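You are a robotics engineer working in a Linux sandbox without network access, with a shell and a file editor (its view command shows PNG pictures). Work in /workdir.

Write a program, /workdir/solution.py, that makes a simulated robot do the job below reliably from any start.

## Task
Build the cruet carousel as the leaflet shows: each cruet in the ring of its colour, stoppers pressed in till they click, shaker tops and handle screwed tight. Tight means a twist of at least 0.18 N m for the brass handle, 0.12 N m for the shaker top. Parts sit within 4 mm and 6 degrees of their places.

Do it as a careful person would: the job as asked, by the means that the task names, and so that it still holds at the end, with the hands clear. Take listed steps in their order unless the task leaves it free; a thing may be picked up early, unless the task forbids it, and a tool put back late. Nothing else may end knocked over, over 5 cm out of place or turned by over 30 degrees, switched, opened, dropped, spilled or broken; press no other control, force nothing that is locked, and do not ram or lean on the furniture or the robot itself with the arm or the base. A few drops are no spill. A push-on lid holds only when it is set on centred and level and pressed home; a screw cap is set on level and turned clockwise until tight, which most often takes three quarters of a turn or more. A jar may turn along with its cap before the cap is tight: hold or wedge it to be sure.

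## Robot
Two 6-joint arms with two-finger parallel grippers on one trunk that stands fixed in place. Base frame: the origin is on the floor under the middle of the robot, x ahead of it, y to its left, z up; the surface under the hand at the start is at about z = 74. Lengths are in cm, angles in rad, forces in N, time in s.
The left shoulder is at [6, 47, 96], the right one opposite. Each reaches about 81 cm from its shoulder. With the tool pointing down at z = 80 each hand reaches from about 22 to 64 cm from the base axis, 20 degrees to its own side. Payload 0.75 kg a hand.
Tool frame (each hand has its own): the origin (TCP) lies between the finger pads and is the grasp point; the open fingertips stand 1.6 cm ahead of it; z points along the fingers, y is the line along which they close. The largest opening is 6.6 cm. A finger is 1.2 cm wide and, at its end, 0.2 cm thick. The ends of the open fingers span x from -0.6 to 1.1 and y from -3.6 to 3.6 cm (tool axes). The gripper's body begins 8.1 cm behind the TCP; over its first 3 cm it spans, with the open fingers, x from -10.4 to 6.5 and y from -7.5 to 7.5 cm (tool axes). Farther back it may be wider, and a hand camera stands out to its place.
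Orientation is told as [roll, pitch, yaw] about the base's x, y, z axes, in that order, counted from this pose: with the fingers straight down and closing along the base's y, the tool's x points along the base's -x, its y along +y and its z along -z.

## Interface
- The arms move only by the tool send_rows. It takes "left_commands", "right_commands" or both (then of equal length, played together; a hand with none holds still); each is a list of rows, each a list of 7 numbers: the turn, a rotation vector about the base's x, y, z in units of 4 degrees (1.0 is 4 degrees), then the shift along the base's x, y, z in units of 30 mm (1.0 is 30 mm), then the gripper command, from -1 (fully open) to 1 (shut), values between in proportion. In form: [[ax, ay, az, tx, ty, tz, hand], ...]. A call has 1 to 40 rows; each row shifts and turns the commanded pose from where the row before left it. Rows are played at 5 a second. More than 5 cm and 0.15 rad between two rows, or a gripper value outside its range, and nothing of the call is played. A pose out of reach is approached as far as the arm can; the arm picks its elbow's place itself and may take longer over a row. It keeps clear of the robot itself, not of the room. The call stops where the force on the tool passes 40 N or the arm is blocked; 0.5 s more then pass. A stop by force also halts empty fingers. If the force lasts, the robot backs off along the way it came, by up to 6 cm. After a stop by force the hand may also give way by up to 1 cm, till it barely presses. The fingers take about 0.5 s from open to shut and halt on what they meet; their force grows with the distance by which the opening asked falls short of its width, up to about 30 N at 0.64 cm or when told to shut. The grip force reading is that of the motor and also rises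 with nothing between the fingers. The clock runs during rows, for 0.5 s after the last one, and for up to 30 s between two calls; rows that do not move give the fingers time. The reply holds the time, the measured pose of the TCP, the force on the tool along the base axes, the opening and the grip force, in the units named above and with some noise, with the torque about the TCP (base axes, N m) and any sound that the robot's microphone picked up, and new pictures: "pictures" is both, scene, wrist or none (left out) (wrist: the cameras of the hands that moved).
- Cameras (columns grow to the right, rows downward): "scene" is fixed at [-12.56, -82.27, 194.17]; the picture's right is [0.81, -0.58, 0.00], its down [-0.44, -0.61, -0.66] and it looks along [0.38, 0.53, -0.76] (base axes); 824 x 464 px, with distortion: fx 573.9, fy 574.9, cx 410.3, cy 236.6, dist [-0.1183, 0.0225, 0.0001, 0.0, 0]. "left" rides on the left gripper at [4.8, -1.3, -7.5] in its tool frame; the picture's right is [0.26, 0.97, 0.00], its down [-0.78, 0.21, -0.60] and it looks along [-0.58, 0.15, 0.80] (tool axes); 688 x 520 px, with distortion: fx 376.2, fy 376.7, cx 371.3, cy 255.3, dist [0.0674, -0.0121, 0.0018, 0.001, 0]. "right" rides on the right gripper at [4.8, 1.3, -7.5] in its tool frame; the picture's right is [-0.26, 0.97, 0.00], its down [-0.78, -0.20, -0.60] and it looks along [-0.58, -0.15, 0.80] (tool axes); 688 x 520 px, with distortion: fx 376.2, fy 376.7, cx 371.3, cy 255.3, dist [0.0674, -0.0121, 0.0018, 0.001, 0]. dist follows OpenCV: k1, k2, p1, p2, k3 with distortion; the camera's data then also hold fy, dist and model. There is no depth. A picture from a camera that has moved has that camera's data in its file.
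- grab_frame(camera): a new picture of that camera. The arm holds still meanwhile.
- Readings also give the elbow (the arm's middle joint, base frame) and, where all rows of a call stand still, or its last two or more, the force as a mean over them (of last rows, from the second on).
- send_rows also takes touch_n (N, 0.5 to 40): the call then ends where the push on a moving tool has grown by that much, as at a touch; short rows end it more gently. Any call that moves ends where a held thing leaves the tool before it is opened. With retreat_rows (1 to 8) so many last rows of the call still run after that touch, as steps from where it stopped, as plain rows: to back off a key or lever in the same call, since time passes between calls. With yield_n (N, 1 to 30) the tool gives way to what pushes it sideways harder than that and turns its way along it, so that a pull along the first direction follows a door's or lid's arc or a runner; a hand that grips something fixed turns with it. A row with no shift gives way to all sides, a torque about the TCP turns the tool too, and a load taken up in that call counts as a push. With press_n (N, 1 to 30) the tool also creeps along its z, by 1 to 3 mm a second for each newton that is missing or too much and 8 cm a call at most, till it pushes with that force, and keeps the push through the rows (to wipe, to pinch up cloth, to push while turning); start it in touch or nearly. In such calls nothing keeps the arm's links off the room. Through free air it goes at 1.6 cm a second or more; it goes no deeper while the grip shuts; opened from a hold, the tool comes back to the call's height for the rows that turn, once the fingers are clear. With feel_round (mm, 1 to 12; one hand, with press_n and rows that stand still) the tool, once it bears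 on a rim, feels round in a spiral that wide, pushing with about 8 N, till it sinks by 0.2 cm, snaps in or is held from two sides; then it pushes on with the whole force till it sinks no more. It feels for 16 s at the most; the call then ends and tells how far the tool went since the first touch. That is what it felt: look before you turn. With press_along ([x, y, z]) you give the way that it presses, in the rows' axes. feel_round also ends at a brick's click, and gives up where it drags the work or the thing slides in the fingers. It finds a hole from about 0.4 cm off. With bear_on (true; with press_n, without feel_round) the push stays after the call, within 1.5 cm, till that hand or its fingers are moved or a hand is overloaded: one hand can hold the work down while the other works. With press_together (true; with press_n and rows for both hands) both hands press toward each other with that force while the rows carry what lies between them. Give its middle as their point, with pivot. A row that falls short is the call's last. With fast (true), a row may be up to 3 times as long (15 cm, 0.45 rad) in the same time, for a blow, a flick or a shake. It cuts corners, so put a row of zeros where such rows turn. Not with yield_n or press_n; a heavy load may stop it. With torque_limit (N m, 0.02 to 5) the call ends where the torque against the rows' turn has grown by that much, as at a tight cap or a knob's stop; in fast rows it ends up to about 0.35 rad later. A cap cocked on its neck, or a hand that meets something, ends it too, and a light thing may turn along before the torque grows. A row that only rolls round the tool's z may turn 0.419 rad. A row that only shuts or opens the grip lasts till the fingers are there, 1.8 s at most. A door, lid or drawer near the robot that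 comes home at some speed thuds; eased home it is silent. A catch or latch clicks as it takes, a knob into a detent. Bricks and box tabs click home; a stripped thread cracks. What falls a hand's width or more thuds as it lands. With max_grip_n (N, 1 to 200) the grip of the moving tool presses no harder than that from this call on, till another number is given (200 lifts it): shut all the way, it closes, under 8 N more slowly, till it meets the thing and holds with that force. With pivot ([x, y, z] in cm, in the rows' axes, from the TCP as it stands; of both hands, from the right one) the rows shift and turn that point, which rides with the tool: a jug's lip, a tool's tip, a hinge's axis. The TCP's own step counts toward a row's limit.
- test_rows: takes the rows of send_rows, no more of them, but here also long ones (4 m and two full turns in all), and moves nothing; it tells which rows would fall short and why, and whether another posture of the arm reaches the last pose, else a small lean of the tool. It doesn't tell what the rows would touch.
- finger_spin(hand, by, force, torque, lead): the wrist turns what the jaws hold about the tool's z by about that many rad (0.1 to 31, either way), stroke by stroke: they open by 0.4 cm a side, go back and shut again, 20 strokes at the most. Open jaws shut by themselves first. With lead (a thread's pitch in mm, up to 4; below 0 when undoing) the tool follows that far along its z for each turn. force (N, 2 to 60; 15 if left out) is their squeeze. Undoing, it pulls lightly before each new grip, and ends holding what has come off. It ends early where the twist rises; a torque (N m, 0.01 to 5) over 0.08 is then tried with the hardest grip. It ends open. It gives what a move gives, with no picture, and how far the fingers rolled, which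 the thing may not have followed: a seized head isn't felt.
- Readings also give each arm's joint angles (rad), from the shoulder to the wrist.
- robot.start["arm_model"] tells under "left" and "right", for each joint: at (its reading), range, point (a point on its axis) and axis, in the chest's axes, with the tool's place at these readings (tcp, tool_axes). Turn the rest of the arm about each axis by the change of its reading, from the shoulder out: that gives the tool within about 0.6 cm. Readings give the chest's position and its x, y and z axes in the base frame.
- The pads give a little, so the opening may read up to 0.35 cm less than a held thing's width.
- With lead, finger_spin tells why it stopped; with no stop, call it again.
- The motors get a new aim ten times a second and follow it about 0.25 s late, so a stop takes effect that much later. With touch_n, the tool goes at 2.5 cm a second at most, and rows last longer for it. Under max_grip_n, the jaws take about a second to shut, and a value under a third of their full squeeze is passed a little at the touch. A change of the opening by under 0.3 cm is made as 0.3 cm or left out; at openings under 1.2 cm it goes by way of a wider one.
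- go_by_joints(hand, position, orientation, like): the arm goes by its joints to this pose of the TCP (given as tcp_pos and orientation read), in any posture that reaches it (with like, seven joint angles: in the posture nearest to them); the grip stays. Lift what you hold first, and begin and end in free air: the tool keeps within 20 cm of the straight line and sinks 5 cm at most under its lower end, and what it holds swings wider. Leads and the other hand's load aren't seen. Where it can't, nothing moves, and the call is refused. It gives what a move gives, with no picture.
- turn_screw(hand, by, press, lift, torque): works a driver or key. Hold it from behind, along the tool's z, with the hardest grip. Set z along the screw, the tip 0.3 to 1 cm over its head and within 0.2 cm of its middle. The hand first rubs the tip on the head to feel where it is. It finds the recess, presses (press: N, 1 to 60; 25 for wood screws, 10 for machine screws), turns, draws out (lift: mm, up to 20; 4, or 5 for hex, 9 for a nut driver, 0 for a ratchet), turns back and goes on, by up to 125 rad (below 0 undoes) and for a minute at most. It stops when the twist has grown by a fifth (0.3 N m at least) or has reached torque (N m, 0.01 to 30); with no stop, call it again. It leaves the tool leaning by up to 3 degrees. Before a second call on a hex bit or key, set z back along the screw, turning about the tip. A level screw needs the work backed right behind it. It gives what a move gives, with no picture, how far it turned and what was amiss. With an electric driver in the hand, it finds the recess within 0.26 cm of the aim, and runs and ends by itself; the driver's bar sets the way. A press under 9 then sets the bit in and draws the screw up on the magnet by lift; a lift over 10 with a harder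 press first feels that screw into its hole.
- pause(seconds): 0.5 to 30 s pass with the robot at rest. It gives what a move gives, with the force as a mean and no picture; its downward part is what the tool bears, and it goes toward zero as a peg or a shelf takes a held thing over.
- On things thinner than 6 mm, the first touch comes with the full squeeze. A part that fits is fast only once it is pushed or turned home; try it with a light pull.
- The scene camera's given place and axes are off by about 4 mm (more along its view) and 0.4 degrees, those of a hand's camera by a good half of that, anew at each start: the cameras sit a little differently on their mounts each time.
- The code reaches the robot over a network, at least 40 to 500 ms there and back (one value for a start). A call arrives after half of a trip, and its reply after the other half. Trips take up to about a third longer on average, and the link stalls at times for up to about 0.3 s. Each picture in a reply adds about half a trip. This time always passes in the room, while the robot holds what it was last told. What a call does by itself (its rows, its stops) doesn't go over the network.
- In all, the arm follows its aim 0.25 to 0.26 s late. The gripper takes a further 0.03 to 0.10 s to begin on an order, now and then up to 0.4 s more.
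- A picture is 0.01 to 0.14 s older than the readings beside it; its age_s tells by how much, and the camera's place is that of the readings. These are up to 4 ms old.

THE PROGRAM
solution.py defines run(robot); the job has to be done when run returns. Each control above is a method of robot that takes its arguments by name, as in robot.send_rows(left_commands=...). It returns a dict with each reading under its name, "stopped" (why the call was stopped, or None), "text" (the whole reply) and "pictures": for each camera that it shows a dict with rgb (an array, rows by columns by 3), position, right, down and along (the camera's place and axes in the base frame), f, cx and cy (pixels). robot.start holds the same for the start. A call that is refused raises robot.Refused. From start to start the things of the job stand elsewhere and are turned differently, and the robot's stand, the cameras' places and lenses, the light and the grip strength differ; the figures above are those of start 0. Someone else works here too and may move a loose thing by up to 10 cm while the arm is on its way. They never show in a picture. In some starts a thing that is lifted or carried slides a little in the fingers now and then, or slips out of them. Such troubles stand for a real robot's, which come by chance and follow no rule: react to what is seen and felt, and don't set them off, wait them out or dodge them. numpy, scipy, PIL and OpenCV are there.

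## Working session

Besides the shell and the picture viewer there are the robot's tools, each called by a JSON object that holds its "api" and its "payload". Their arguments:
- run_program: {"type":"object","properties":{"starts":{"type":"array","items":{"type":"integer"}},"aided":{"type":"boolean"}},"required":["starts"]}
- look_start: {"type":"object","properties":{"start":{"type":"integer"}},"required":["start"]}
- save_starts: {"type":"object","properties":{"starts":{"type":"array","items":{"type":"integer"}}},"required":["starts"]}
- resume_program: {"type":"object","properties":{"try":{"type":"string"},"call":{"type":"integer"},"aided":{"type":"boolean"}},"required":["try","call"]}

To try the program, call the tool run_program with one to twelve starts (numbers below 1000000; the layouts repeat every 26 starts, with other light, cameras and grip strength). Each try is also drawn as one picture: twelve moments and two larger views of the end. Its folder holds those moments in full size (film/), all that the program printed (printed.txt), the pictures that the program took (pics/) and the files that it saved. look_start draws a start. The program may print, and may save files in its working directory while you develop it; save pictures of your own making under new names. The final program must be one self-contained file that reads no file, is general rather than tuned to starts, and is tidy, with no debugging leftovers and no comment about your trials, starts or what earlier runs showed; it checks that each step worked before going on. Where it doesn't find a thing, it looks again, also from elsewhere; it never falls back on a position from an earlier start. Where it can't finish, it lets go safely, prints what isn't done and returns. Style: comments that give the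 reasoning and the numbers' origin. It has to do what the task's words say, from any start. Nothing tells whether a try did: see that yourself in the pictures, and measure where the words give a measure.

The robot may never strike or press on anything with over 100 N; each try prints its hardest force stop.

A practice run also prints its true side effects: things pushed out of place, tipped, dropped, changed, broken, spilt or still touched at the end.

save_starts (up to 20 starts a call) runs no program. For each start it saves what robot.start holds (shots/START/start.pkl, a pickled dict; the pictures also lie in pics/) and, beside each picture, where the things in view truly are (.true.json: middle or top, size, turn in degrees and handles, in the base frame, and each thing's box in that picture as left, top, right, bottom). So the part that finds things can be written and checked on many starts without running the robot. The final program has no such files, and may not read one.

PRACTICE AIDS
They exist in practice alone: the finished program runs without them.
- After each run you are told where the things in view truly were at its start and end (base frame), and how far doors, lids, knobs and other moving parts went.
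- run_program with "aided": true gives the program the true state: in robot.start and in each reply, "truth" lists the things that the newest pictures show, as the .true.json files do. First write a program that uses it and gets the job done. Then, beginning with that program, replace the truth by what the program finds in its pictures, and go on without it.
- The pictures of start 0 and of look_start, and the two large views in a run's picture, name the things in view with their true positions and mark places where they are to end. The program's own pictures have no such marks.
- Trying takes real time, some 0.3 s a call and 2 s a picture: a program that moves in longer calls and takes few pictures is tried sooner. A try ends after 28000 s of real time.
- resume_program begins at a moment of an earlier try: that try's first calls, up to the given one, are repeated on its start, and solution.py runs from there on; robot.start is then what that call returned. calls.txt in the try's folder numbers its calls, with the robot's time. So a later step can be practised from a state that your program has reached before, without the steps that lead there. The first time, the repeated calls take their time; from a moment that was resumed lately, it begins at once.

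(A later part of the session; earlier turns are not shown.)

```bash
cd /workdir; cat src/g_arm.py src/h_plan.py
```

```text
FULL_OPENING = 6.6
WRIST_REACH = 59.2  # shoulder to wrist; the arm is straight at 60.6, and steers badly just before


class Trouble(Exception):
    """A step did not go as planned."""


class Slipped(Trouble):
    """A part has left the hand."""


def row(twist, grip):
    """A row of send_rows: turns count in 4 degrees, shifts in 3 cm."""
    return [float(x) for x in np.r_[np.degrees(twist[3:]) / 4, twist[:3] / 3, grip]]


class Link:
    """The line to the robot; keeps the newest readings and counts the snaps that are heard."""

    def __init__(self, robot):
        self.robot = robot
        self.reply = dict(robot.start)
        self.snaps = 0

    def call(self, name, **arguments):
        try:
            answer = getattr(self.robot, name)(**arguments)
        except self.robot.Refused as refusal:
            raise Trouble("the robot refused: %s" % refusal) from refusal
        self.reply.update(answer)
        self.snaps += any(line.startswith("heard") and ("snap" in line or "click" in line) for line in answer["text"].splitlines())
        return answer

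    def send(self, rows_by_arm, **options):
        """Plays rows, 40 at a call, for one hand or both; returns why they were stopped, or None."""
        length = max(len(rows) for rows in rows_by_arm.values())
        for first in range(0, length, 40):
            commands = {arm.side + "_commands": (rows + arm.still(length - len(rows)))[first:first + 40]
                        for arm, rows in rows_by_arm.items()}
            if self.call("send_rows", **commands, **options)["stopped"]:
                for arm in rows_by_arm:  # after a stop the command is the measured pose
                    arm.slack, arm.strain = np.zeros(6), np.zeros(6)
                break
        return self.reply["stopped"]


class Arm:
    """Moves one hand to true poses, in spite of reading errors and joint friction."""

    # A joint follows its command only once that leads by PLAY, and then pushes by STIFF (N m per rad)
    # for each further lead. Both are from comparing commands with readings.
    PLAY = np.radians([0.2, 0.65, 0.25, 0.2, 0.25, 0.3])
    STIFF = np.array([43.0, 265.0, 227.0, 10.4, 37.0, 10.4])
    RUN = np.radians([0.7, 1.6, 0.8, 1.0, 1.0, 1.5])  # a run well beyond the play

    def __init__(self, link, side):
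        self.link, self.side = link, side
        self.sign = 1.0 if side == "left" else -1.0
        self.chain = Chain(link.reply, side)
        self.eye = np.array([4.8, -1.3 * self.sign, -7.5])  # its camera, in tool axes
        self.slack = np.zeros(6)  # how far each joint's command is thought to lead it
        self.strain = np.zeros(6)  # and how much farther, since something is in the hand's way
        self.aim = None
        self.grip = -1.0
        self.held, self.hold, self.width = None, None, 0.0  # the part in the hand, its pose in tool axes, its width

    def reading(self, name):
        return self.link.reply[self.side + "_" + name]

    @property
    def opening(self):
        return float(self.reading("grip_width"))

    def read_pose(self):
        return Pose(self.reading("tcp_pos"), Rotation.from_euler("xyz", self.reading("orientation")).as_matrix() @ TOOL_DOWN)

    def joints(self):
        """Read joint angles, sharpened by the tool's pose, which is told more finely."""
        q = np.array(self.reading("joint angles"))[Chain.JOINTS]
        miss = self.chain.frames(q)[0].twist_to(self.read_pose())
        J = self.chain.jacobian(q) * np.array([1, 1, 1, 20, 20, 20])[:, None]
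        return q + np.linalg.solve(J.T @ J + 0.5 * np.eye(6), J.T @ (miss * [1, 1, 1, 20, 20, 20]))

    def pose(self):
        return self.chain.correction(self.joints()) @ self.read_pose()

    def held_pose(self):
        return self.pose() @ self.hold

    def bearing(self, point):
        """The heading from the shoulder to a point."""
        return math.atan2(point[1] - self.chain.shoulder[1], point[0] - self.chain.shoulder[0])

    def distance(self, points):
        """The level distance from the shoulder."""
        return np.linalg.norm(points[..., :2] - self.chain.shoulder[:2], axis=-1)

    def reach_left(self, pose):
        """How much nearer than its limit the wrist is for this pose (cm)."""
        wrist = pose.p - pose.R[:, 2] * np.linalg.norm(self.chain.tool.p - self.chain.points[4])
        return WRIST_REACH - np.linalg.norm(wrist - self.chain.shoulder - self.chain.errors[12:15])

    def within_reach(self, pose):
        """The pose, drawn in towards the shoulder as far as is needed."""
        while self.reach_left(pose) < 0 and self.distance(pose.p) > 20.0:
            pose = pose.shifted(-0.3 * heading(self.bearing(pose.p)))
        return pose

    def joints_for(self, pose):
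        """The joint readings at which the hand truly has this pose; None if it can't."""
        q = self.chain.solve(self.chain.base().inverse() @ pose) if self.reach_left(pose) > -0.9 else None
        if q is None:
            return None
        q = q - self.chain.errors[:6]
        inside = (q > self.chain.limits[:, 0] + 0.04) & (q < self.chain.limits[:, 1] - 0.04)
        return q if inside.all() and q[4] > 0.12 else None

    def turns_through(self, poses):
        """Whether the hand can go through these poses without a joint meeting its limit."""
        path = [self.joints_for(pose) for pose in poses[::4] + poses[-1:]]
        return all(q is not None for q in path) and np.abs(np.diff(path, axis=0)).max() < 1.5

    def must_reach(self, pose):
        q = self.joints_for(pose)
        if q is None:
            raise Trouble("the %s hand can't reach %s" % (self.side, np.round(pose.p, 1)))
        return q

    def way(self, start, goal, pace):
        """Joint angles a row apart from start to goal, with gentle ends and at most pace cm a row.

        The wrist's joints turn evenly, so they never pass a limit. The fingertips go straight but
        for a bend round the shoulder, so the way is in reach if both its ends are.
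        """
        a, b = self.chain.true_pose(start).p, self.chain.true_pose(goal).p
        centre, swing = self.chain.shoulder * [1, 1, 0], wrap(self.bearing(b) - self.bearing(a))
        rows = max(np.linalg.norm(b - a) / pace, np.linalg.norm(goal - start) / 0.13)
        ramp = min(2, int(rows / 2))
        steps = np.r_[np.arange(1, ramp + 1) / (ramp + 1), np.ones(max(1, math.ceil(rows - ramp)))]
        steps = np.r_[steps, steps[:ramp][::-1]]
        path = []
        for share in np.cumsum(steps) / steps.sum():
            point = centre + turn(UP * swing * share) @ ((1 - share) * (a - centre) + share * turn(-UP * swing) @ (b - centre))
            q = start + (goal - start) * share
            for _ in range(2):
                J = self.chain.jacobian(q)[:3, :3]
                q[:3] += np.linalg.solve(J.T @ J + 10.0 * np.eye(3), J.T @ (point - self.chain.true_pose(q).p))
            path.append(q)
        return path

    def path_through(self, goals, pace):
        """The way through several joint postures; it halts a row at each, as the arm would cut the corner."""
        path = [self.joints()]
        for goal in goals:
            path += self.way(path[-1], goal, pace) + [goal]
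        return path[1:-1]

    def still(self, count):
        return [row(np.zeros(6), self.grip)] * count

    def rows_for(self, path):
        """Rows that take the joints along path, each joint's command leading it by its play."""
        q = self.joints()
        command = self.chain.frames(q + self.slack + self.strain)[0]
        rows, self.strain, self.aim = [], np.zeros(6), path[-1]
        for aim in path:
            # A joint that has hardly anything to do is left in its friction.
            urge = np.clip(np.abs(aim - q) / np.radians(0.12) - 0.25, 0, 1)
            self.slack = self.slack + urge * (np.sign(aim - q) * self.PLAY - self.slack)
            q, target = aim, self.chain.frames(aim + self.slack)[0]
            twist = command.twist_to(target)
            pieces = math.ceil(max(np.linalg.norm(twist[:3]) / 4.9, np.linalg.norm(twist[3:]) / 0.147, 1e-9))
            rows += [row(twist / pieces, self.grip)] * pieces
            command = target
        return rows

    def play(self, rows, **options):
        """Sends rows and makes sure that what the hand held is still in it."""
        stopped = self.link.send({self: rows}, **options)
        if self.held and stopped:
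            self.link.send({self: self.still(2)})  # gives empty fingers the time to shut
        if self.held and self.has_lost():
            raise Slipped("the %s slipped out of the hand" % self.held.kind)
        return stopped

    def has_lost(self):
        return self.opening < self.width - 0.7

    def follow(self, poses):
        """Goes to the first of some poses that lie close together, and on through the others, a row each."""
        path = [self.must_reach(pose) for pose in poses]
        stopped = self.play(self.rows_for(self.way(self.joints(), path[0], 0.5) + path[1:]))
        if stopped:
            raise Trouble(stopped)

    def move(self, *goals, pace=4.0):
        """A move through free air."""
        stopped = self.play(self.rows_for(self.path_through([self.must_reach(goal) for goal in goals], pace)))
        if stopped:
            raise Trouble(stopped)

    def approach(self, goal, pace):
        """Comes to goal from 1.5 cm above, on a last run in which every joint slides one way.

        Joints that have no part in coming down still go by more than their play, so that they all
        stop the same distance behind their commands each time.
        """
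        q = self.must_reach(goal)
        down = np.linalg.lstsq(self.chain.jacobian(q), np.r_[-1.5 * UP, 0, 0, 0], rcond=1e-4)[0]
        run = np.where(np.abs(down) > 0.0015, np.sign(down), 1.0) * np.maximum(np.abs(down), self.RUN)
        path = self.path_through([q - run], pace)
        stopped = self.play(self.rows_for(path + [q - run * share for share in (1.0, 0.65, 0.3, 0.0)]))
        if stopped:
            raise Trouble(stopped)

    def line_up(self, goal, tolerance):
        """Approaches goal again and again, till friction leaves the held part or the fingertips close enough to it."""
        point = self.hold.p if self.held else UP * TIP_Z
        for count in range(2, 9):
            self.approach(goal, pace=1.5)
            if np.linalg.norm((self.pose().apply(point) - goal.apply(point))[:2]) < tolerance:
                break
            # Chance and a steady error both play in: aim off by a shrinking share of each miss.
            self.strain = (1 - 1 / count) * (self.aim - self.joints())

    def push(self, goal, pace=0.5, **options):
        """Moves to a goal that something may keep the hand from."""
        stopped = self.play(self.rows_for(self.way(self.joints(), self.must_reach(goal), pace)), **options)
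        if not stopped:
            self.strain = self.aim - self.joints()
        return stopped

    def bear(self, poses, force, **options):
        """Goes through poses, a row each, while pushing on what is there with force (N, base axes).

        Simply aiming deeper would make the soft arm skid outward by half as much. Instead each
        joint's command leads by its own share of the load, so the push is straight.
        """
        path = [q + self.chain.jacobian(q)[:3].T @ force / 100 / self.STIFF for q in map(self.must_reach, poses)]
        before = self.joints() + self.strain
        ramp = [before + (path[0] - before) * share for share in (0.33, 0.67)]
        stopped = self.play(self.rows_for(ramp + path) + self.still(2), **options)
        if not stopped:
            self.strain = self.aim - self.joints()
        return stopped

    def relax(self):
        """Takes the command back to where the hand is, so that it does not jump on letting go."""
        q = self.joints()
        twist = self.chain.frames(q + self.slack + self.strain)[0].twist_to(self.chain.frames(q)[0])
        self.slack, self.strain = np.zeros(6), np.zeros(6)
        self.link.send({self: [row(twist / 3, self.grip)] * 3})

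    def ask_opening(self, width):
        """Sets the opening that the next rows ask for."""
        self.grip = float(np.clip(1 - 2 * width / FULL_OPENING, -1, 1))

    def set_opening(self, width):
        self.ask_opening(width)
        self.link.send({self: self.still(1)})

    def shut(self, force):
        self.grip = 1.0
        self.link.send({self: self.still(1)}, max_grip_n=force)

    def facing(self, target, distance, yaw, lean):
        """The pose at which the camera sees target from that distance, between the fingertips."""
        R = attitude(yaw, lean)
        return Pose(target - R @ (self.eye + distance * unit(np.array([0.0, 0.0, 2.5]) - self.eye)), R)

    def holding_at(self, point, R, axis=UP):
        """The pose nearest to the axes R at which the held part is at point, along axis."""
        own = R @ self.hold.R[:, 2]
        tip = np.cross(own, axis)
        R = turn(unit(tip) * math.atan2(np.linalg.norm(tip), own @ axis)) @ R
        return Pose(point - R @ self.hold.p, R)

    def look(self):
        picture = self.link.call("grab_frame", camera=self.side)["pictures"][self.side]
        return View(picture, self.chain, self.joints(), self.read_pose(), self.opening)


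# Per kind: the width gripped, the lowest height on the part that a fingertip may come to, and the
# height at which it is best gripped (cm above its underside).
GRIPS = {
    "foot": (1.2, 2.0, 3.4),
    "cage": (2.8, 1.15, 1.5),
    "ball": (2.0, 0.7, 1.0),
    "platter": (3.38, 1.3, 2.4),
    "collar": (2.8, 0.13, 0.5),
    "handle": (2.5, 4.2, 5.25),
    "pepper": (4.0, 2.0, 3.3),
    "salt": (4.0, 2.0, 3.3),
    "chilli": (4.0, 2.2, 3.5),
    "vinegar": (4.0, 2.4, 3.7),
    "soy": (4.0, 2.4, 3.7),
    "lid": (1.38, 1.45, 2.05),
    "stopper": (2.2, 1.1, 1.7),
    "top": (3.32, 0.3, 0.9),
}


def grip_pose(kind, lean, x=PAD_X):
    """The tool's pose in a part's own axes when it holds the part with this lean, at x across the pads."""
    _, lowest, best = GRIPS[kind]
    corner = 0.6 * abs(math.sin(lean))  # a leaning fingertip dips by half its width
    depth = float(np.clip((best - lowest - corner) / math.cos(lean), 0.2, TIP_Z))
    R = attitude(0.0, lean)
    return Pose(UP * (lowest + corner + depth * math.cos(lean)) - R @ [x, 0.0, TIP_Z - depth], R)


def side_grip(kind, lean):
    """Like grip_pose, for a part that lies: the fingertips keep 2 mm off the ground, now and once it stands."""
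    width, _, best = GRIPS[kind]
    sine, cosine = abs(math.sin(lean)), math.cos(lean)
    depth = min(TIP_Z, (width / 2 - 0.2 - 0.6 * cosine) / sine, (best - 0.35 - 0.6 * sine) / max(cosine, 0.01))
    R = attitude(0.0, lean)
    return Pose(UP * (best - 0.15) - R @ [PAD_X, 0.0, TIP_Z - max(depth, 0.2)], R)


def gap(points, posts, above=1.0):
    """The least distance from points to posts (x, y, radius, top); height over a post counts above times."""
    low, high = points.min(axis=0), points.max(axis=0)
    grown = posts[:, 2:3] + 3.0
    posts = posts[((posts[:, :2] > low[:2] - grown) & (posts[:, :2] < high[:2] + grown)).all(axis=1)
                  & (posts[:, 3] > low[2] - 3.0)]
    if not len(posts):
        return 3.0
    points = points[points[:, 2] < posts[:, 3].max() + 3.0]
    beside = np.hypot(points[:, :1] - posts[:, 0], points[:, 1:2] - posts[:, 1]) - posts[:, 2]
    over = (points[:, 2:] - posts[:, 3]) * above
    return min(3.0, float(np.where((beside > 0) & (over > 0), np.hypot(beside, over), np.maximum(beside, over)).min()))


def hand_gap(pose, opening, posts, own=None):
    """How clear the hand is of the posts; of those of the part it grips, only its body has to be.

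    Fingertips may come close above a surface: heights are well known, and a touch there does no harm.
    """
    body = gap(pose.apply(BODY_POINTS), posts if own is None else np.r_[posts, own])
    return min(gap(pose.apply(finger_points(opening)), posts, above=6.0), body - 0.4)


def upright_frames(point, count=24):
    """A part's possible axes when it stands at point: it is round, so they differ only in yaw."""
    return [Pose(point, turn(UP * 2 * math.pi * k / count)) for k in range(count)]


def lying_frames(point, axis):
    """Those of a part that lies along axis: the fingers have to close level, which leaves two."""
    across = unit(np.cross(UP, axis))
    return [Pose(point, np.c_[np.cross(y, axis), y, axis]) for y in (across, -across)]


def frames_of(thing):
    return upright_frames(thing.pose.p) if thing.upright() else lying_frames(thing.pose.p, thing.pose.R[:, 2])


def best_stance(arm, frames, grip, opening, posts, own, rise):
    """Among a part's frames the one in which the hand is best off: (merit, frame).

    The hand has to reach it, also rise higher up, and to keep clear on the way down.
    """
    best = (-math.inf, None)
    for frame in frames:
        pose = frame @ grip
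        left = min(arm.reach_left(pose), arm.reach_left(pose.shifted(UP * rise)))
        q = arm.joints_for(pose) if left > 0 else None
        if q is None:
            continue
        # Best are postures near the plain one, which leave the wrist room to turn either way.
        merit = 0.04 * min(left, 6.0) - 0.07 * abs(q[5]) - 0.1 * abs(q[3]) - max(0.0, 0.45 - q[4])
        if merit + 1.0 > best[0]:
            clear = min(hand_gap(pose.shifted(UP * up), opening, posts, own) for up in (0.0, 2.5))
            merit += min(clear, 0.5) + 0.5 * min(clear, 1.0) + 4.0 * min(clear - 0.25, 0.0)
            best = max(best, (merit, frame), key=lambda b: b[0])
    return best


class Plan:
    """How a part is to be moved: the arm, the grip, and the part's frames where it is taken and put."""

    def __init__(self, merit=-math.inf, arm=None, grip=None, take=None, put=None):
        self.merit, self.arm, self.grip, self.take, self.put = merit, arm, grip, take, put

    def sound(self):
        """Whether it is in reach and touches nothing; best_stance gives about 1 for an easy stance."""
        return self.merit > -0.6


def open_for(kind):
    """The opening on the way down to a part: 8 mm to spare on each side."""
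    return min(GRIPS[kind][0] + 1.6, FULL_OPENING)


RELEASE = 1.0  # the fingers open by this much to let go
```

```bash
cd /workdir; cat src/i_work.py src/j_scout.py src/k_carousel.py
```

```text
OVER_TRAYS = TRAY + 9.0 + TIP_Z  # with the tool this high, the fingertips pass over the tallest loose part


class Bench:
    """What stands where, and the hands' ways between it."""

    def __init__(self, link):
        self.link = link
        self.arms = self.left, self.right = Arm(link, "left"), Arm(link, "right")
        self.observer = None
        self.forget()

    def forget(self):
        self.things, self.trays = [], []
        # As posts: the table, and the plate that the arms stand on, which ends at x = 20 with its top at 83.3.
        self.fixtures = np.array([[45.0, 0.0, 200.0, TABLE], [20.6 - 1000.0, 0.0, 1000.0, 83.5]])

    def other(self, arm):
        return self.left if arm is self.right else self.right

    def add_fixtures(self, points, radius, top):
        self.fixtures = np.r_[self.fixtures, np.c_[points[:, :2], np.full(len(points), radius), np.zeros(len(points)) + top]]

    def posts(self, *left_out):
        held = [arm.held for arm in self.arms]
        return np.concatenate([self.fixtures] + [t.posts() for t in self.things if t not in (*held, *left_out)])

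    def clearance(self, arm, pose, posts):
        """How far the hand, with what it holds, is from the posts."""
        points = [BODY_POINTS, finger_points(arm.opening if arm.held else FULL_OPENING * (1 - arm.grip) / 2)]
        if arm.held:
            points.append(arm.hold.apply(arm.held.skin()))
        return gap(pose.apply(np.concatenate(points)), posts)

    def clear_above(self, arm, pose, room=1.2):
        """The lowest pose straight above this one that leaves the hand that much room."""
        posts = self.posts()
        for rise in np.arange(0.0, 25.0, 0.5):
            if self.clearance(arm, pose.shifted(UP * rise), posts) >= room:
                break
        return pose.shifted(UP * rise)

    def rise(self, arm):
        """Lifts the hand straight up till it is clear of everything."""
        arm.move(arm.within_reach(self.clear_above(arm, arm.pose())), pace=1.2)

    def route(self, arm, goal):
        """Poses on the way to goal: straight up, and over at the lowest height that is clear."""
        ends, posts = (arm.pose(), goal), self.posts()
        lowest = min(end.p[2] for end in ends)
        # Someone may have moved a part: the empty hand keeps above them all.
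        for level in (lowest if arm.held else max(lowest, OVER_TRAYS)) + np.arange(0.0, 30.0, 1.5):
            tops = [arm.within_reach(end.shifted(UP * (level - end.p[2]))) if level > end.p[2] else end for end in ends]
            first = arm.joints() if tops[0] is ends[0] else arm.joints_for(tops[0])
            last = arm.joints_for(tops[1])
            if first is None or last is None:
                continue
            poses = [arm.chain.true_pose(q) for q in arm.way(first, last, 2.0)]
            # The arm strays by up to a centimetre on a long way, less so near its ends.
            if all(self.clearance(arm, pose, posts) > min(2.0, 0.9 + 0.3 * min(np.linalg.norm(pose.p - end.p) for end in ends))
                   for pose in poses):
                return [top for top, end in zip(tops, ends) if top is not end]
        raise Trouble("no clear way for the %s hand" % arm.side)

    def travel(self, arm, goal):
        arm.move(*self.route(arm, goal), goal)

    def park(self, arm):
        """Takes a hand back to its own side, out of the other's way and high above the tray."""
        rest = Pose([33.0, 40.0 * arm.sign, 97.0], attitude(0.0))
        if self.observer is arm:
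            self.observer = None
        if np.linalg.norm(arm.pose().p - rest.p) > 3.0:
            self.travel(arm, rest)

    def make_way(self, arm, point):
        """Parks the other hand unless it is well to its own side of a point that this one is going to."""
        other = self.other(arm)
        if (other.pose().p[1] - point[1]) * other.sign < 24.0:
            self.park(other)

    def watch(self, worker, point, poses):
        """Sets the other hand's camera to see a point from another side, while the worker is in these poses.

        One camera alone tells a distance along its view only by size.
        """
        arm, posts = self.other(worker), self.posts()
        hand = cKDTree(np.concatenate([pose.apply(np.r_[BODY_POINTS, finger_points(5.0)]) for pose in poses]))
        ring = np.array([point + heading(a) for a in np.arange(12) * math.pi / 6])
        tool, best = poses[0], (-math.inf, None)
        arm.ask_opening(FULL_OPENING)
        for distance, lean, swing in itertools.product((27.0, 33.0), (0.55, 0.3), (0.0, 0.35, -0.35, 0.7, -0.7)):
            pose = arm.facing(point, distance, arm.bearing(point) + swing, lean)
            if arm.reach_left(pose) < 1.0 or arm.joints_for(pose) is None or self.clearance(arm, pose, posts) < 2.5:
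                continue
            eye = pose.apply(arm.eye)
            hidden = [thing.blocks(ring, eye) for thing in self.things if thing is not worker.held and 2.5 < thing.away(point) < 20]
            hidden += [hull_blocks(planes, tool.local(ring), tool.local(eye), 0.1) for planes in hand_hulls(3.0)]
            apart = hand.query(pose.apply(np.r_[BODY_POINTS, finger_points(FULL_OPENING)]))[0].min()
            angle = np.linalg.norm(np.cross(unit(eye - point), unit(tool.apply(worker.eye) - point)))
            merit = (0.5 * angle - np.any(hidden, axis=0).mean() - 0.03 * distance - 0.15 * abs(swing) + min(0.0, apart - 5.0)
                     - 0.01 * np.linalg.norm(pose.p - arm.pose().p))
            best = max(best, (merit, pose), key=lambda b: b[0])
        if best[0] < -3.0:
            return self.park(arm)
        if np.linalg.norm(best[1].p - arm.pose().p) > 1.5:
            if (worker.pose().p[1] - best[1].p[1]) * worker.sign < 21.0:
                self.park(worker)
            self.travel(arm, best[1])
        self.observer = arm

    def views(self, arm):
        """New pictures of this hand's camera and, if it is watching, the other's."""
        views = [arm.look()]
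        if self.observer is self.other(arm):
            views.append(self.observer.look())
            views[1].other_hands.append((views[0].tool, hand_hulls(arm.opening)))
        if arm.held:
            arm.held.pose = views[0].tool @ arm.hold
        return views

    def view_of(self, point, distance, swing=0.0):
        """A picture of a place from the nearer hand, as steeply from above as it reaches; [] if none does."""
        for arm in sorted(self.arms, key=lambda a: a.distance(point)):
            arm.ask_opening(FULL_OPENING)
            for lean in (-0.25, 0.0, 0.2, 0.4, 0.6, 0.8):
                pose = self.clear_above(arm, arm.facing(point, distance, arm.bearing(point) + swing, lean), 2.5)
                if arm.reach_left(pose) > 1.0 and arm.joints_for(pose) is not None:
                    self.make_way(arm, pose.p)
                    self.observer = None
                    self.travel(arm, pose)
                    return [arm.look()]
        return []

    def plan(self, thing, frames, rise):
        """The best way to take a part and to put it into one of these frames, coming down by rise."""
        best, kind = Plan(), thing.kind
        around, own = self.posts(thing), thing.posts()
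        if thing.upright():
            grips = [(grip_pose(kind, lean), lean) for lean in (0.0, 0.15, 0.3, 0.45, 0.6, 0.75)]
        else:  # the quarter turn is best shared between taking and putting
            grips = [(side_grip(kind, sign * lean), abs(lean - 0.8)) for lean in (0.8, 0.95, 0.65, 1.3, 1.57) for sign in (1, -1)]
        for (grip, cost), arm in itertools.product(grips, self.arms):
            if best.merit > 2.4 - cost:  # more than any stances can give
                continue
            merit, take = best_stance(arm, frames_of(thing), grip, open_for(kind), around, own, 6.0)
            if merit + 1.25 - cost > best.merit and take:
                more, put = best_stance(arm, frames, grip, GRIPS[kind][0] + RELEASE, around, None, rise)
                # Either stance touching something spoils the plan.
                merit = merit + more - cost + 3.0 * (min(merit, 0.0) + min(more, 0.0))
                if merit > best.merit:
                    best = Plan(merit, arm, grip, take, put)
        return best


# Where the left camera looks (x, y on the table), from how far, and the hand's yaw and lean; the right
# one does the mirror image. Each place shows from several sides, and the wrist's postures differ
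# enough to tell the joints' errors apart.
SURVEY = [(40, 46, 30, 0.0, -0.1), (57, 47, 31, 0.4, 0.15), (53, 33, 31, 0.9, 0.35), (37, 24, 28, 0.5, -0.2),
          (63, 27, 33, -0.2, 0.25), (36, 36, 28, -0.6, -0.25), (46, 28, 29, -1.0, 0.0), (52, 18, 31, -1.5, 0.35),
          (64, 6, 42, -0.5, 0.6), (49, 4, 31, -0.8, 0.25), (36, 6, 31, -1.1, 0.1), (58, 14, 36, 0.0, 0.4)]
AREA = np.array([[18.0, -68.0], [84.0, 66.0]])  # all of the table that the hands can work on
DECKS = {"foot": 1.55, "cage": 1.0, "platter": 1.0}  # the discs, and how thick they are
# Shares of a part's edges that show: chance gives up to a third, and never close to a half.
LIKELY, SURE = 0.35, 0.45


class Scout:
    """Finds the parts, and what else stands on the table."""

    def __init__(self, bench):
        self.bench = bench
        self.missing = []  # (kind, where it was last seen)

    def survey(self):
        """Pictures of the whole table. The hands go through their stations in opposite order, so they never meet."""
        arms, views = self.bench.arms, []
        for stations in zip(SURVEY, SURVEY[::-1]):
            rows = {}
            for arm, (x, y, distance, yaw, lean) in zip(arms, stations):
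                goal = arm.facing(np.array([x, arm.sign * y, TABLE]), distance, arm.sign * yaw, lean)
                rows[arm] = arm.rows_for(arm.path_through([arm.must_reach(goal)], 4.5))
            stopped = self.bench.link.send(rows)
            if stopped:
                raise Trouble(stopped)
            views += [arm.look() for arm in arms]
        return views

    def take_stock(self):
        """Calibrates the arms and notes what is on the table."""
        bench, chains, views = self.bench, [arm.chain for arm in self.bench.arms], self.survey()
        bench.forget()
        for chain in chains:
            pixels = [view.smooth[::6, ::6].reshape(-1, 3) for view in views if view.chain is chain]
            chain.white = np.percentile(np.concatenate(pixels), 98, axis=0)
        tracks = feature_tracks(views)
        calibrate(views, chains, tracks)
        # The discs are large enough to be found while heights are still unsure by half a centimetre.
        chart = Chart(views, *AREA, 0.15)
        for kind in DECKS:
            rest = Pose(UP * (TABLE if kind == "foot" else TRAY))
            trials = candidates(chart, kind, rest, self.free(chart, 5.0), 2)
            shares = {t: fit([([t], (0.5, 0.5, 0, 0, 0, 0.05))], views, bench.things, (6, 4, 3))[t] for t in trials}
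            bench.things += sorted(trials, key=shares.get)[-1:]
        calibrate(views, chains, tracks, bench.things, 5)
        self.find_trays(Chart(views, *AREA, 0.2))
        self.find_bystanders(tracks[4])
        for tray in bench.trays:  # now that it is known where they are, their corners get a look from above
            views = views + self.views_around(tray.pose.p, [(-10, 8), (11, 9), (11, -9), (-10, -8)], 31.0)
        chart = self.chart_of_table(views)
        # Those that are hardest to mistake go first, and bar their places to the others.
        for kind in ("chilli", "salt", "pepper", "soy", "vinegar", "handle", "lid", "top", "collar", "stopper", "ball"):
            self.spot(chart, kind, COUNTS[kind])
        sharp = [thing for thing in bench.things if thing.upright() and thing.kind in (*DECKS, *CRUETS, "collar")]
        calibrate(views, chains, tracks, sharp, 4)
        for thing in bench.things:
            fit([([thing], (0.1, 0.1, 0, 0, 0, 0.02))], views, bench.things, (2,))
        kinds = [thing.kind for thing in bench.things]
        self.missing = [(kind, None) for kind, count in COUNTS.items() for _ in range(count - kinds.count(kind))]

    def find_trays(self, chart):
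        """The trays lie to the left and the right, the strip that holds the balls in the left one."""
        bench, points = self.bench, chart.points(0.0)
        for sign in (1.0, -1.0):
            score, tray = find_plate(chart, (16.7, 15.5), 1.5, 75.2, sign * points[..., 1] > 12.0)
            if score < 0.3:
                raise Trouble("the trays were not found")
            bench.trays.append(tray)
            floor = np.array([(x, y, 0.0) for x in np.linspace(-14, 14, 8) for y in np.linspace(-13, 13, 8)])
            bench.add_fixtures(tray.pose.apply(floor), 3.0, TRAY)
            bench.add_fixtures(tray.border(0.7, 0.5)[0], 0.5, 75.25)
        score, strip = find_plate(chart, (1.6, 13.5), 0.0, 75.05, bench.trays[0].outside(points) < 0)
        if score > 0.5:
            bench.add_fixtures(strip.pose.apply(np.outer(np.linspace(-12.3, 12.3, 25), [0, 1, 0])), 1.65, 75.05)

    def find_bystanders(self, points):
        """Makes obstacles of the leaflet and whatever else carries clusters of features above the table."""
        bench = self.bench
        strange = (points[:, 2] > 76.0) & (points[:, 0] > 30.0) & (points[:, 0] < 95.0)
        for tray in bench.trays:
            strange &= tray.outside(points) > 1.0
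        for thing in bench.things:
            strange &= thing.away(points) > thing.radius + 2.0
        points = points[strange]
        points = points[cKDTree(points).query_ball_point(points, 2.5, return_length=True) >= 5]
        points = points[np.argsort(-points[:, 2])]
        points = points[np.unique(np.round(points[:, :2] / 2.0), axis=0, return_index=True)[1]]
        bench.add_fixtures(points, 2.0, points[:, 2] + 1.5)

    def free(self, chart, radius, *left_out):
        """The chart's places at which a part of this radius would not overlap a known one."""
        free = np.ones((len(chart.xs), len(chart.ys)), bool)
        for thing in self.bench.things:
            if thing not in left_out:
                x, y, _ = thing.middle()
                free &= np.hypot(chart.xs[:, None] - x, chart.ys - y) > thing.radius + radius - 0.6
        return free

    def grounds(self, chart, radius, on_decks):
        """The levels that a part may rest on, the likeliest first, each with its free places."""
        points, free = chart.points(0.0), self.free(chart, radius)
        outside = np.min([tray.outside(points) for tray in self.bench.trays], axis=0)
        grounds = [(TRAY, free & (outside < 0.5 - radius)), (TABLE, free & (outside > radius - 0.5))]
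        discs = [thing for thing in self.bench.things if thing.kind in DECKS]
        for disc in discs if on_decks else ():
            grounds.append((disc.pose.p[2] + DECKS[disc.kind], self.free(chart, radius, *discs) & (disc.away(points) < disc.radius)))
        return [(level, places) for level, places in grounds if places.any()]

    def looks_right(self, thing, views):
        """Whether a thing has its kind's colour, and not rather that of a kind with the same shape."""
        if thing.kind not in COLOURS:
            return True
        colours = thing.colours(views, self.bench.things)
        gaps = {kind: colour_gap(colours, kind) for kind in COLOURS if KINDS[kind] is thing.pieces and len(colours)}
        return bool(gaps) and gaps[thing.kind] == min(gaps.values()) < 0.6

    def spot(self, chart, kind, count, on_decks=False):
        """Adds up to count things of a kind that the chart shows and that are not yet known; returns them."""
        bench, shares = self.bench, {}
        radius = KINDS[kind][0][0].radius
        for rest, (level, free) in itertools.product(rests(kind), self.grounds(chart, radius, on_decks)):
            for thing in candidates(chart, kind, rest.shifted(UP * level), free, count + 3):
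                share = fit([([thing], (0.2, 0.2, 0, 0, 0, 0.2))], chart.views, bench.things, (4, 2, 2))[thing]
                rivals = [t for t in shares if t.away(thing.middle()) < 1.5 * radius]
                if share > max([LIKELY] + [shares[t] for t in rivals]) and self.looks_right(thing, chart.views):
                    shares = {**{t: s for t, s in shares.items() if t not in rivals}, thing: share}
            if sum(share > SURE for share in shares.values()) >= count:
                break
        found = sorted(shares, key=shares.get, reverse=True)[:count]
        bench.things += found
        return found

    def chart_of_table(self, views):
        middles = np.array([tray.pose.p[:2] for tray in self.bench.trays])
        return Chart(views, middles.min(axis=0) - 24.0, middles.max(axis=0) + 22.0)

    def views_around(self, point, offsets, distance=28.0):
        """Pictures from above of the places at these offsets from a point, each with another yaw."""
        places = [np.array([point[0] + x, point[1] + y, TRAY]) for x, y in offsets]
        return [view for k, place in enumerate(places) for view in self.bench.view_of(place, distance, (0.0, 0.6, -0.6)[k % 3])]

    def searches(self, near):
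        """Charts from new pictures: of the surroundings of a place, if one is given, then of the whole table."""
        views = []
        if near is not None:
            views += self.views_around(near, [(4, 0), (-4, 6), (-4, -6), (-9, 0)])
            yield Chart(views, near[:2] - 16.0, near[:2] + 16.0)
        left, right = (tray.pose.p for tray in self.bench.trays)
        for middle in (left, (left + right) / 2, right):
            views += self.views_around(middle, [(7, 8), (-13, 8), (-4, 0), (-13, -8), (7, -8)])
        yield self.chart_of_table(views)

    def miss(self, thing):
        self.bench.things.remove(thing)
        self.missing.append((thing.kind, thing.middle()))

    def find_missing(self):
        while self.missing:
            kind, near = self.missing[0]
            if not any(self.spot(chart, kind, 1, on_decks=True) for chart in self.searches(near)):
                raise Trouble("a %s can't be found" % kind)
            del self.missing[0]


# Per kind (cm): the height of its seat over its host's underside, the heights over the seat at which
# it can catch on the way down, how high it stays when merely set on, and how well it has to be lined up.
FITS = {
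    "cage": (1.55, (7.6, 5.3), 0.0, 0.14),
    "ball": (0.0, (1.0,), 0.0, 0.2),
    "platter": (3.55, (5.6, 3.3), 0.0, 0.14),
    "collar": (6.88, (2.27,), 0.0, 0.09),
    "handle": (7.68, (1.47,), 0.74, 0.09),
    **dict.fromkeys(CRUETS, (1.03, (0.77,), 0.0, 0.14)),
    "lid": (4.12, (0.68,), 0.0, 0.09),
    "stopper": (6.72, (0.9,), 0.1, 0.09),
    "top": (4.66, (1.34,), 0.51, 0.09),
}
HOSTS = {"lid": ("chilli",), "stopper": ("soy", "vinegar"), "top": ("salt", "pepper")}


class Seat:
    """The place of one part on its host."""

    def __init__(self, kind, host, offset):
        height, self.catches, self.proud, self.tolerance = FITS[kind]
        self.host, self.offset = host, offset + UP * height
        # It is pushed a little onto its rest; a ball is dropped, as the fingers reach below its middle.
        self.lowest = 0.4 if kind == "ball" else self.proud - 0.25

    def place(self, above=0.0):
        return self.host.pose.apply(self.offset) + UP * above

    def holds(self, thing):
        """Whether a thing sits in it: by the task's 4 mm and 6 degrees, but for a thread not yet screwed down."""
        x, y, z = thing.pose.p - self.place()
        return math.hypot(x, y) < 0.4 and -0.3 < z < self.proud + 0.3 and thing.pose.tilt() < 0.1


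class Carousel:
    """The foot and the parts on it. They are taken to spin as one with the rotor: the cage, later the platter."""

    def __init__(self, bench, foot):
        self.bench, self.foot = bench, foot
        self.seats = {}
        self.rotor = None
        self.rings = None  # the cruet that belongs in each of the platter's rings

    def parts(self):
        return [self.foot, *self.seats]

    def open_seats(self, kind):
        if kind == "ball":
            spots = [(self.rotor, offset) for _, offset in self.rotor.pieces[1:]]
        elif kind in CRUETS:
            spots = [(self.rotor, self.rotor.pieces[1 + self.rings.index(kind)][1])]
        else:
            spots = [(part, np.zeros(3)) for part in self.parts() if part.kind in HOSTS.get(kind, ("foot",))]
        taken = [seat.place() for part, seat in self.seats.items() if part.kind == kind]
        seats = [Seat(kind, *spot) for spot in spots]
        return [seat for seat in seats if all(np.linalg.norm(seat.place() - place) > 1.0 for place in taken)]

    def add(self, thing, seat):
        if thing.kind in DECKS:
            for hidden in self.seats:  # the platter covers the cage and the balls for good
                self.bench.things.remove(hidden)
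            self.seats, self.rotor, self.foot.pose.R = {}, thing, thing.pose.R
        self.seats[thing] = seat
        self.arrange()

    def arrange(self, spin=0.0):
        """Stands the foot level on the table, spun on by an angle, and puts each part at its seat."""
        x, y, _ = self.foot.pose.p
        R = turn(UP * (math.atan2(self.foot.pose.R[1, 0], self.foot.pose.R[0, 0]) + spin))
        self.foot.pose = Pose([x, y, TABLE], R)
        for thing, seat in self.seats.items():
            thing.pose = Pose(seat.place(seat.proud), R)

    def see(self, views, reach=0.0):
        """Finds its spin, and its place within reach of where it was; returns the share of edges that show."""
        self.arrange()
        parts, things = self.parts(), self.bench.things
        if reach:
            scan(parts, shift_grid(X_AXIS, Y_AXIS, reach, 0.1), views, things)
        if self.rotor:
            half_pitch = math.pi / (len(self.rotor.pieces) - 1)
            scan(parts, np.outer(np.arange(-half_pitch, half_pitch, 0.008), [0, 0, 0, 0, 0, 1]), views, things)
        if self.rings:
            self.count_rings(views)
        return fit([(parts, (0.2, 0.2, 0.05, 0.01, 0.01, 0.02))], views, things, (5, 3, 2), views[0])[self.rotor or self.foot]

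    def ring_gaps(self, views, kinds):
        """For each ring, how unlike each of these cruets its colour is; zeros for one that does not show."""
        colours = [self.rotor.colours(views, self.bench.things, piece) for piece in range(1, 6)]
        return np.array([[colour_gap(own, kind) if len(own) > 8 else 0.0 for kind in kinds] for own in colours])

    def read_rings(self, views):
        """Gives each ring the cruet of its colour."""
        gaps = self.ring_gaps(views, CRUETS)
        rings, cruets = linear_sum_assignment(gaps)
        if not (gaps.any(axis=1) & (gaps[rings, cruets] < 0.8)).all():
            raise Trouble("the rings' colours are unclear")
        self.rings = [CRUETS[k] for k in cruets]

    def count_rings(self, views):
        """Edges tell the spin only up to a fifth of a turn; the rings' colours tell the rest."""
        gaps = self.ring_gaps(views, self.rings)
        costs = [np.trace(np.roll(gaps, -fifths, axis=0)) for fifths in range(5)]
        if min(costs) < costs[0] - 0.8:
            self.arrange(np.argmin(costs) * 2 * math.pi / 5)

    def spin_to_face(self, point, arm):
        """The spin that brings a point on the rotor nearest to an arm."""
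        x, y, _ = point - self.foot.pose.p
        return wrap(arm.bearing(self.foot.pose.p) + math.pi - math.atan2(y, x))
```

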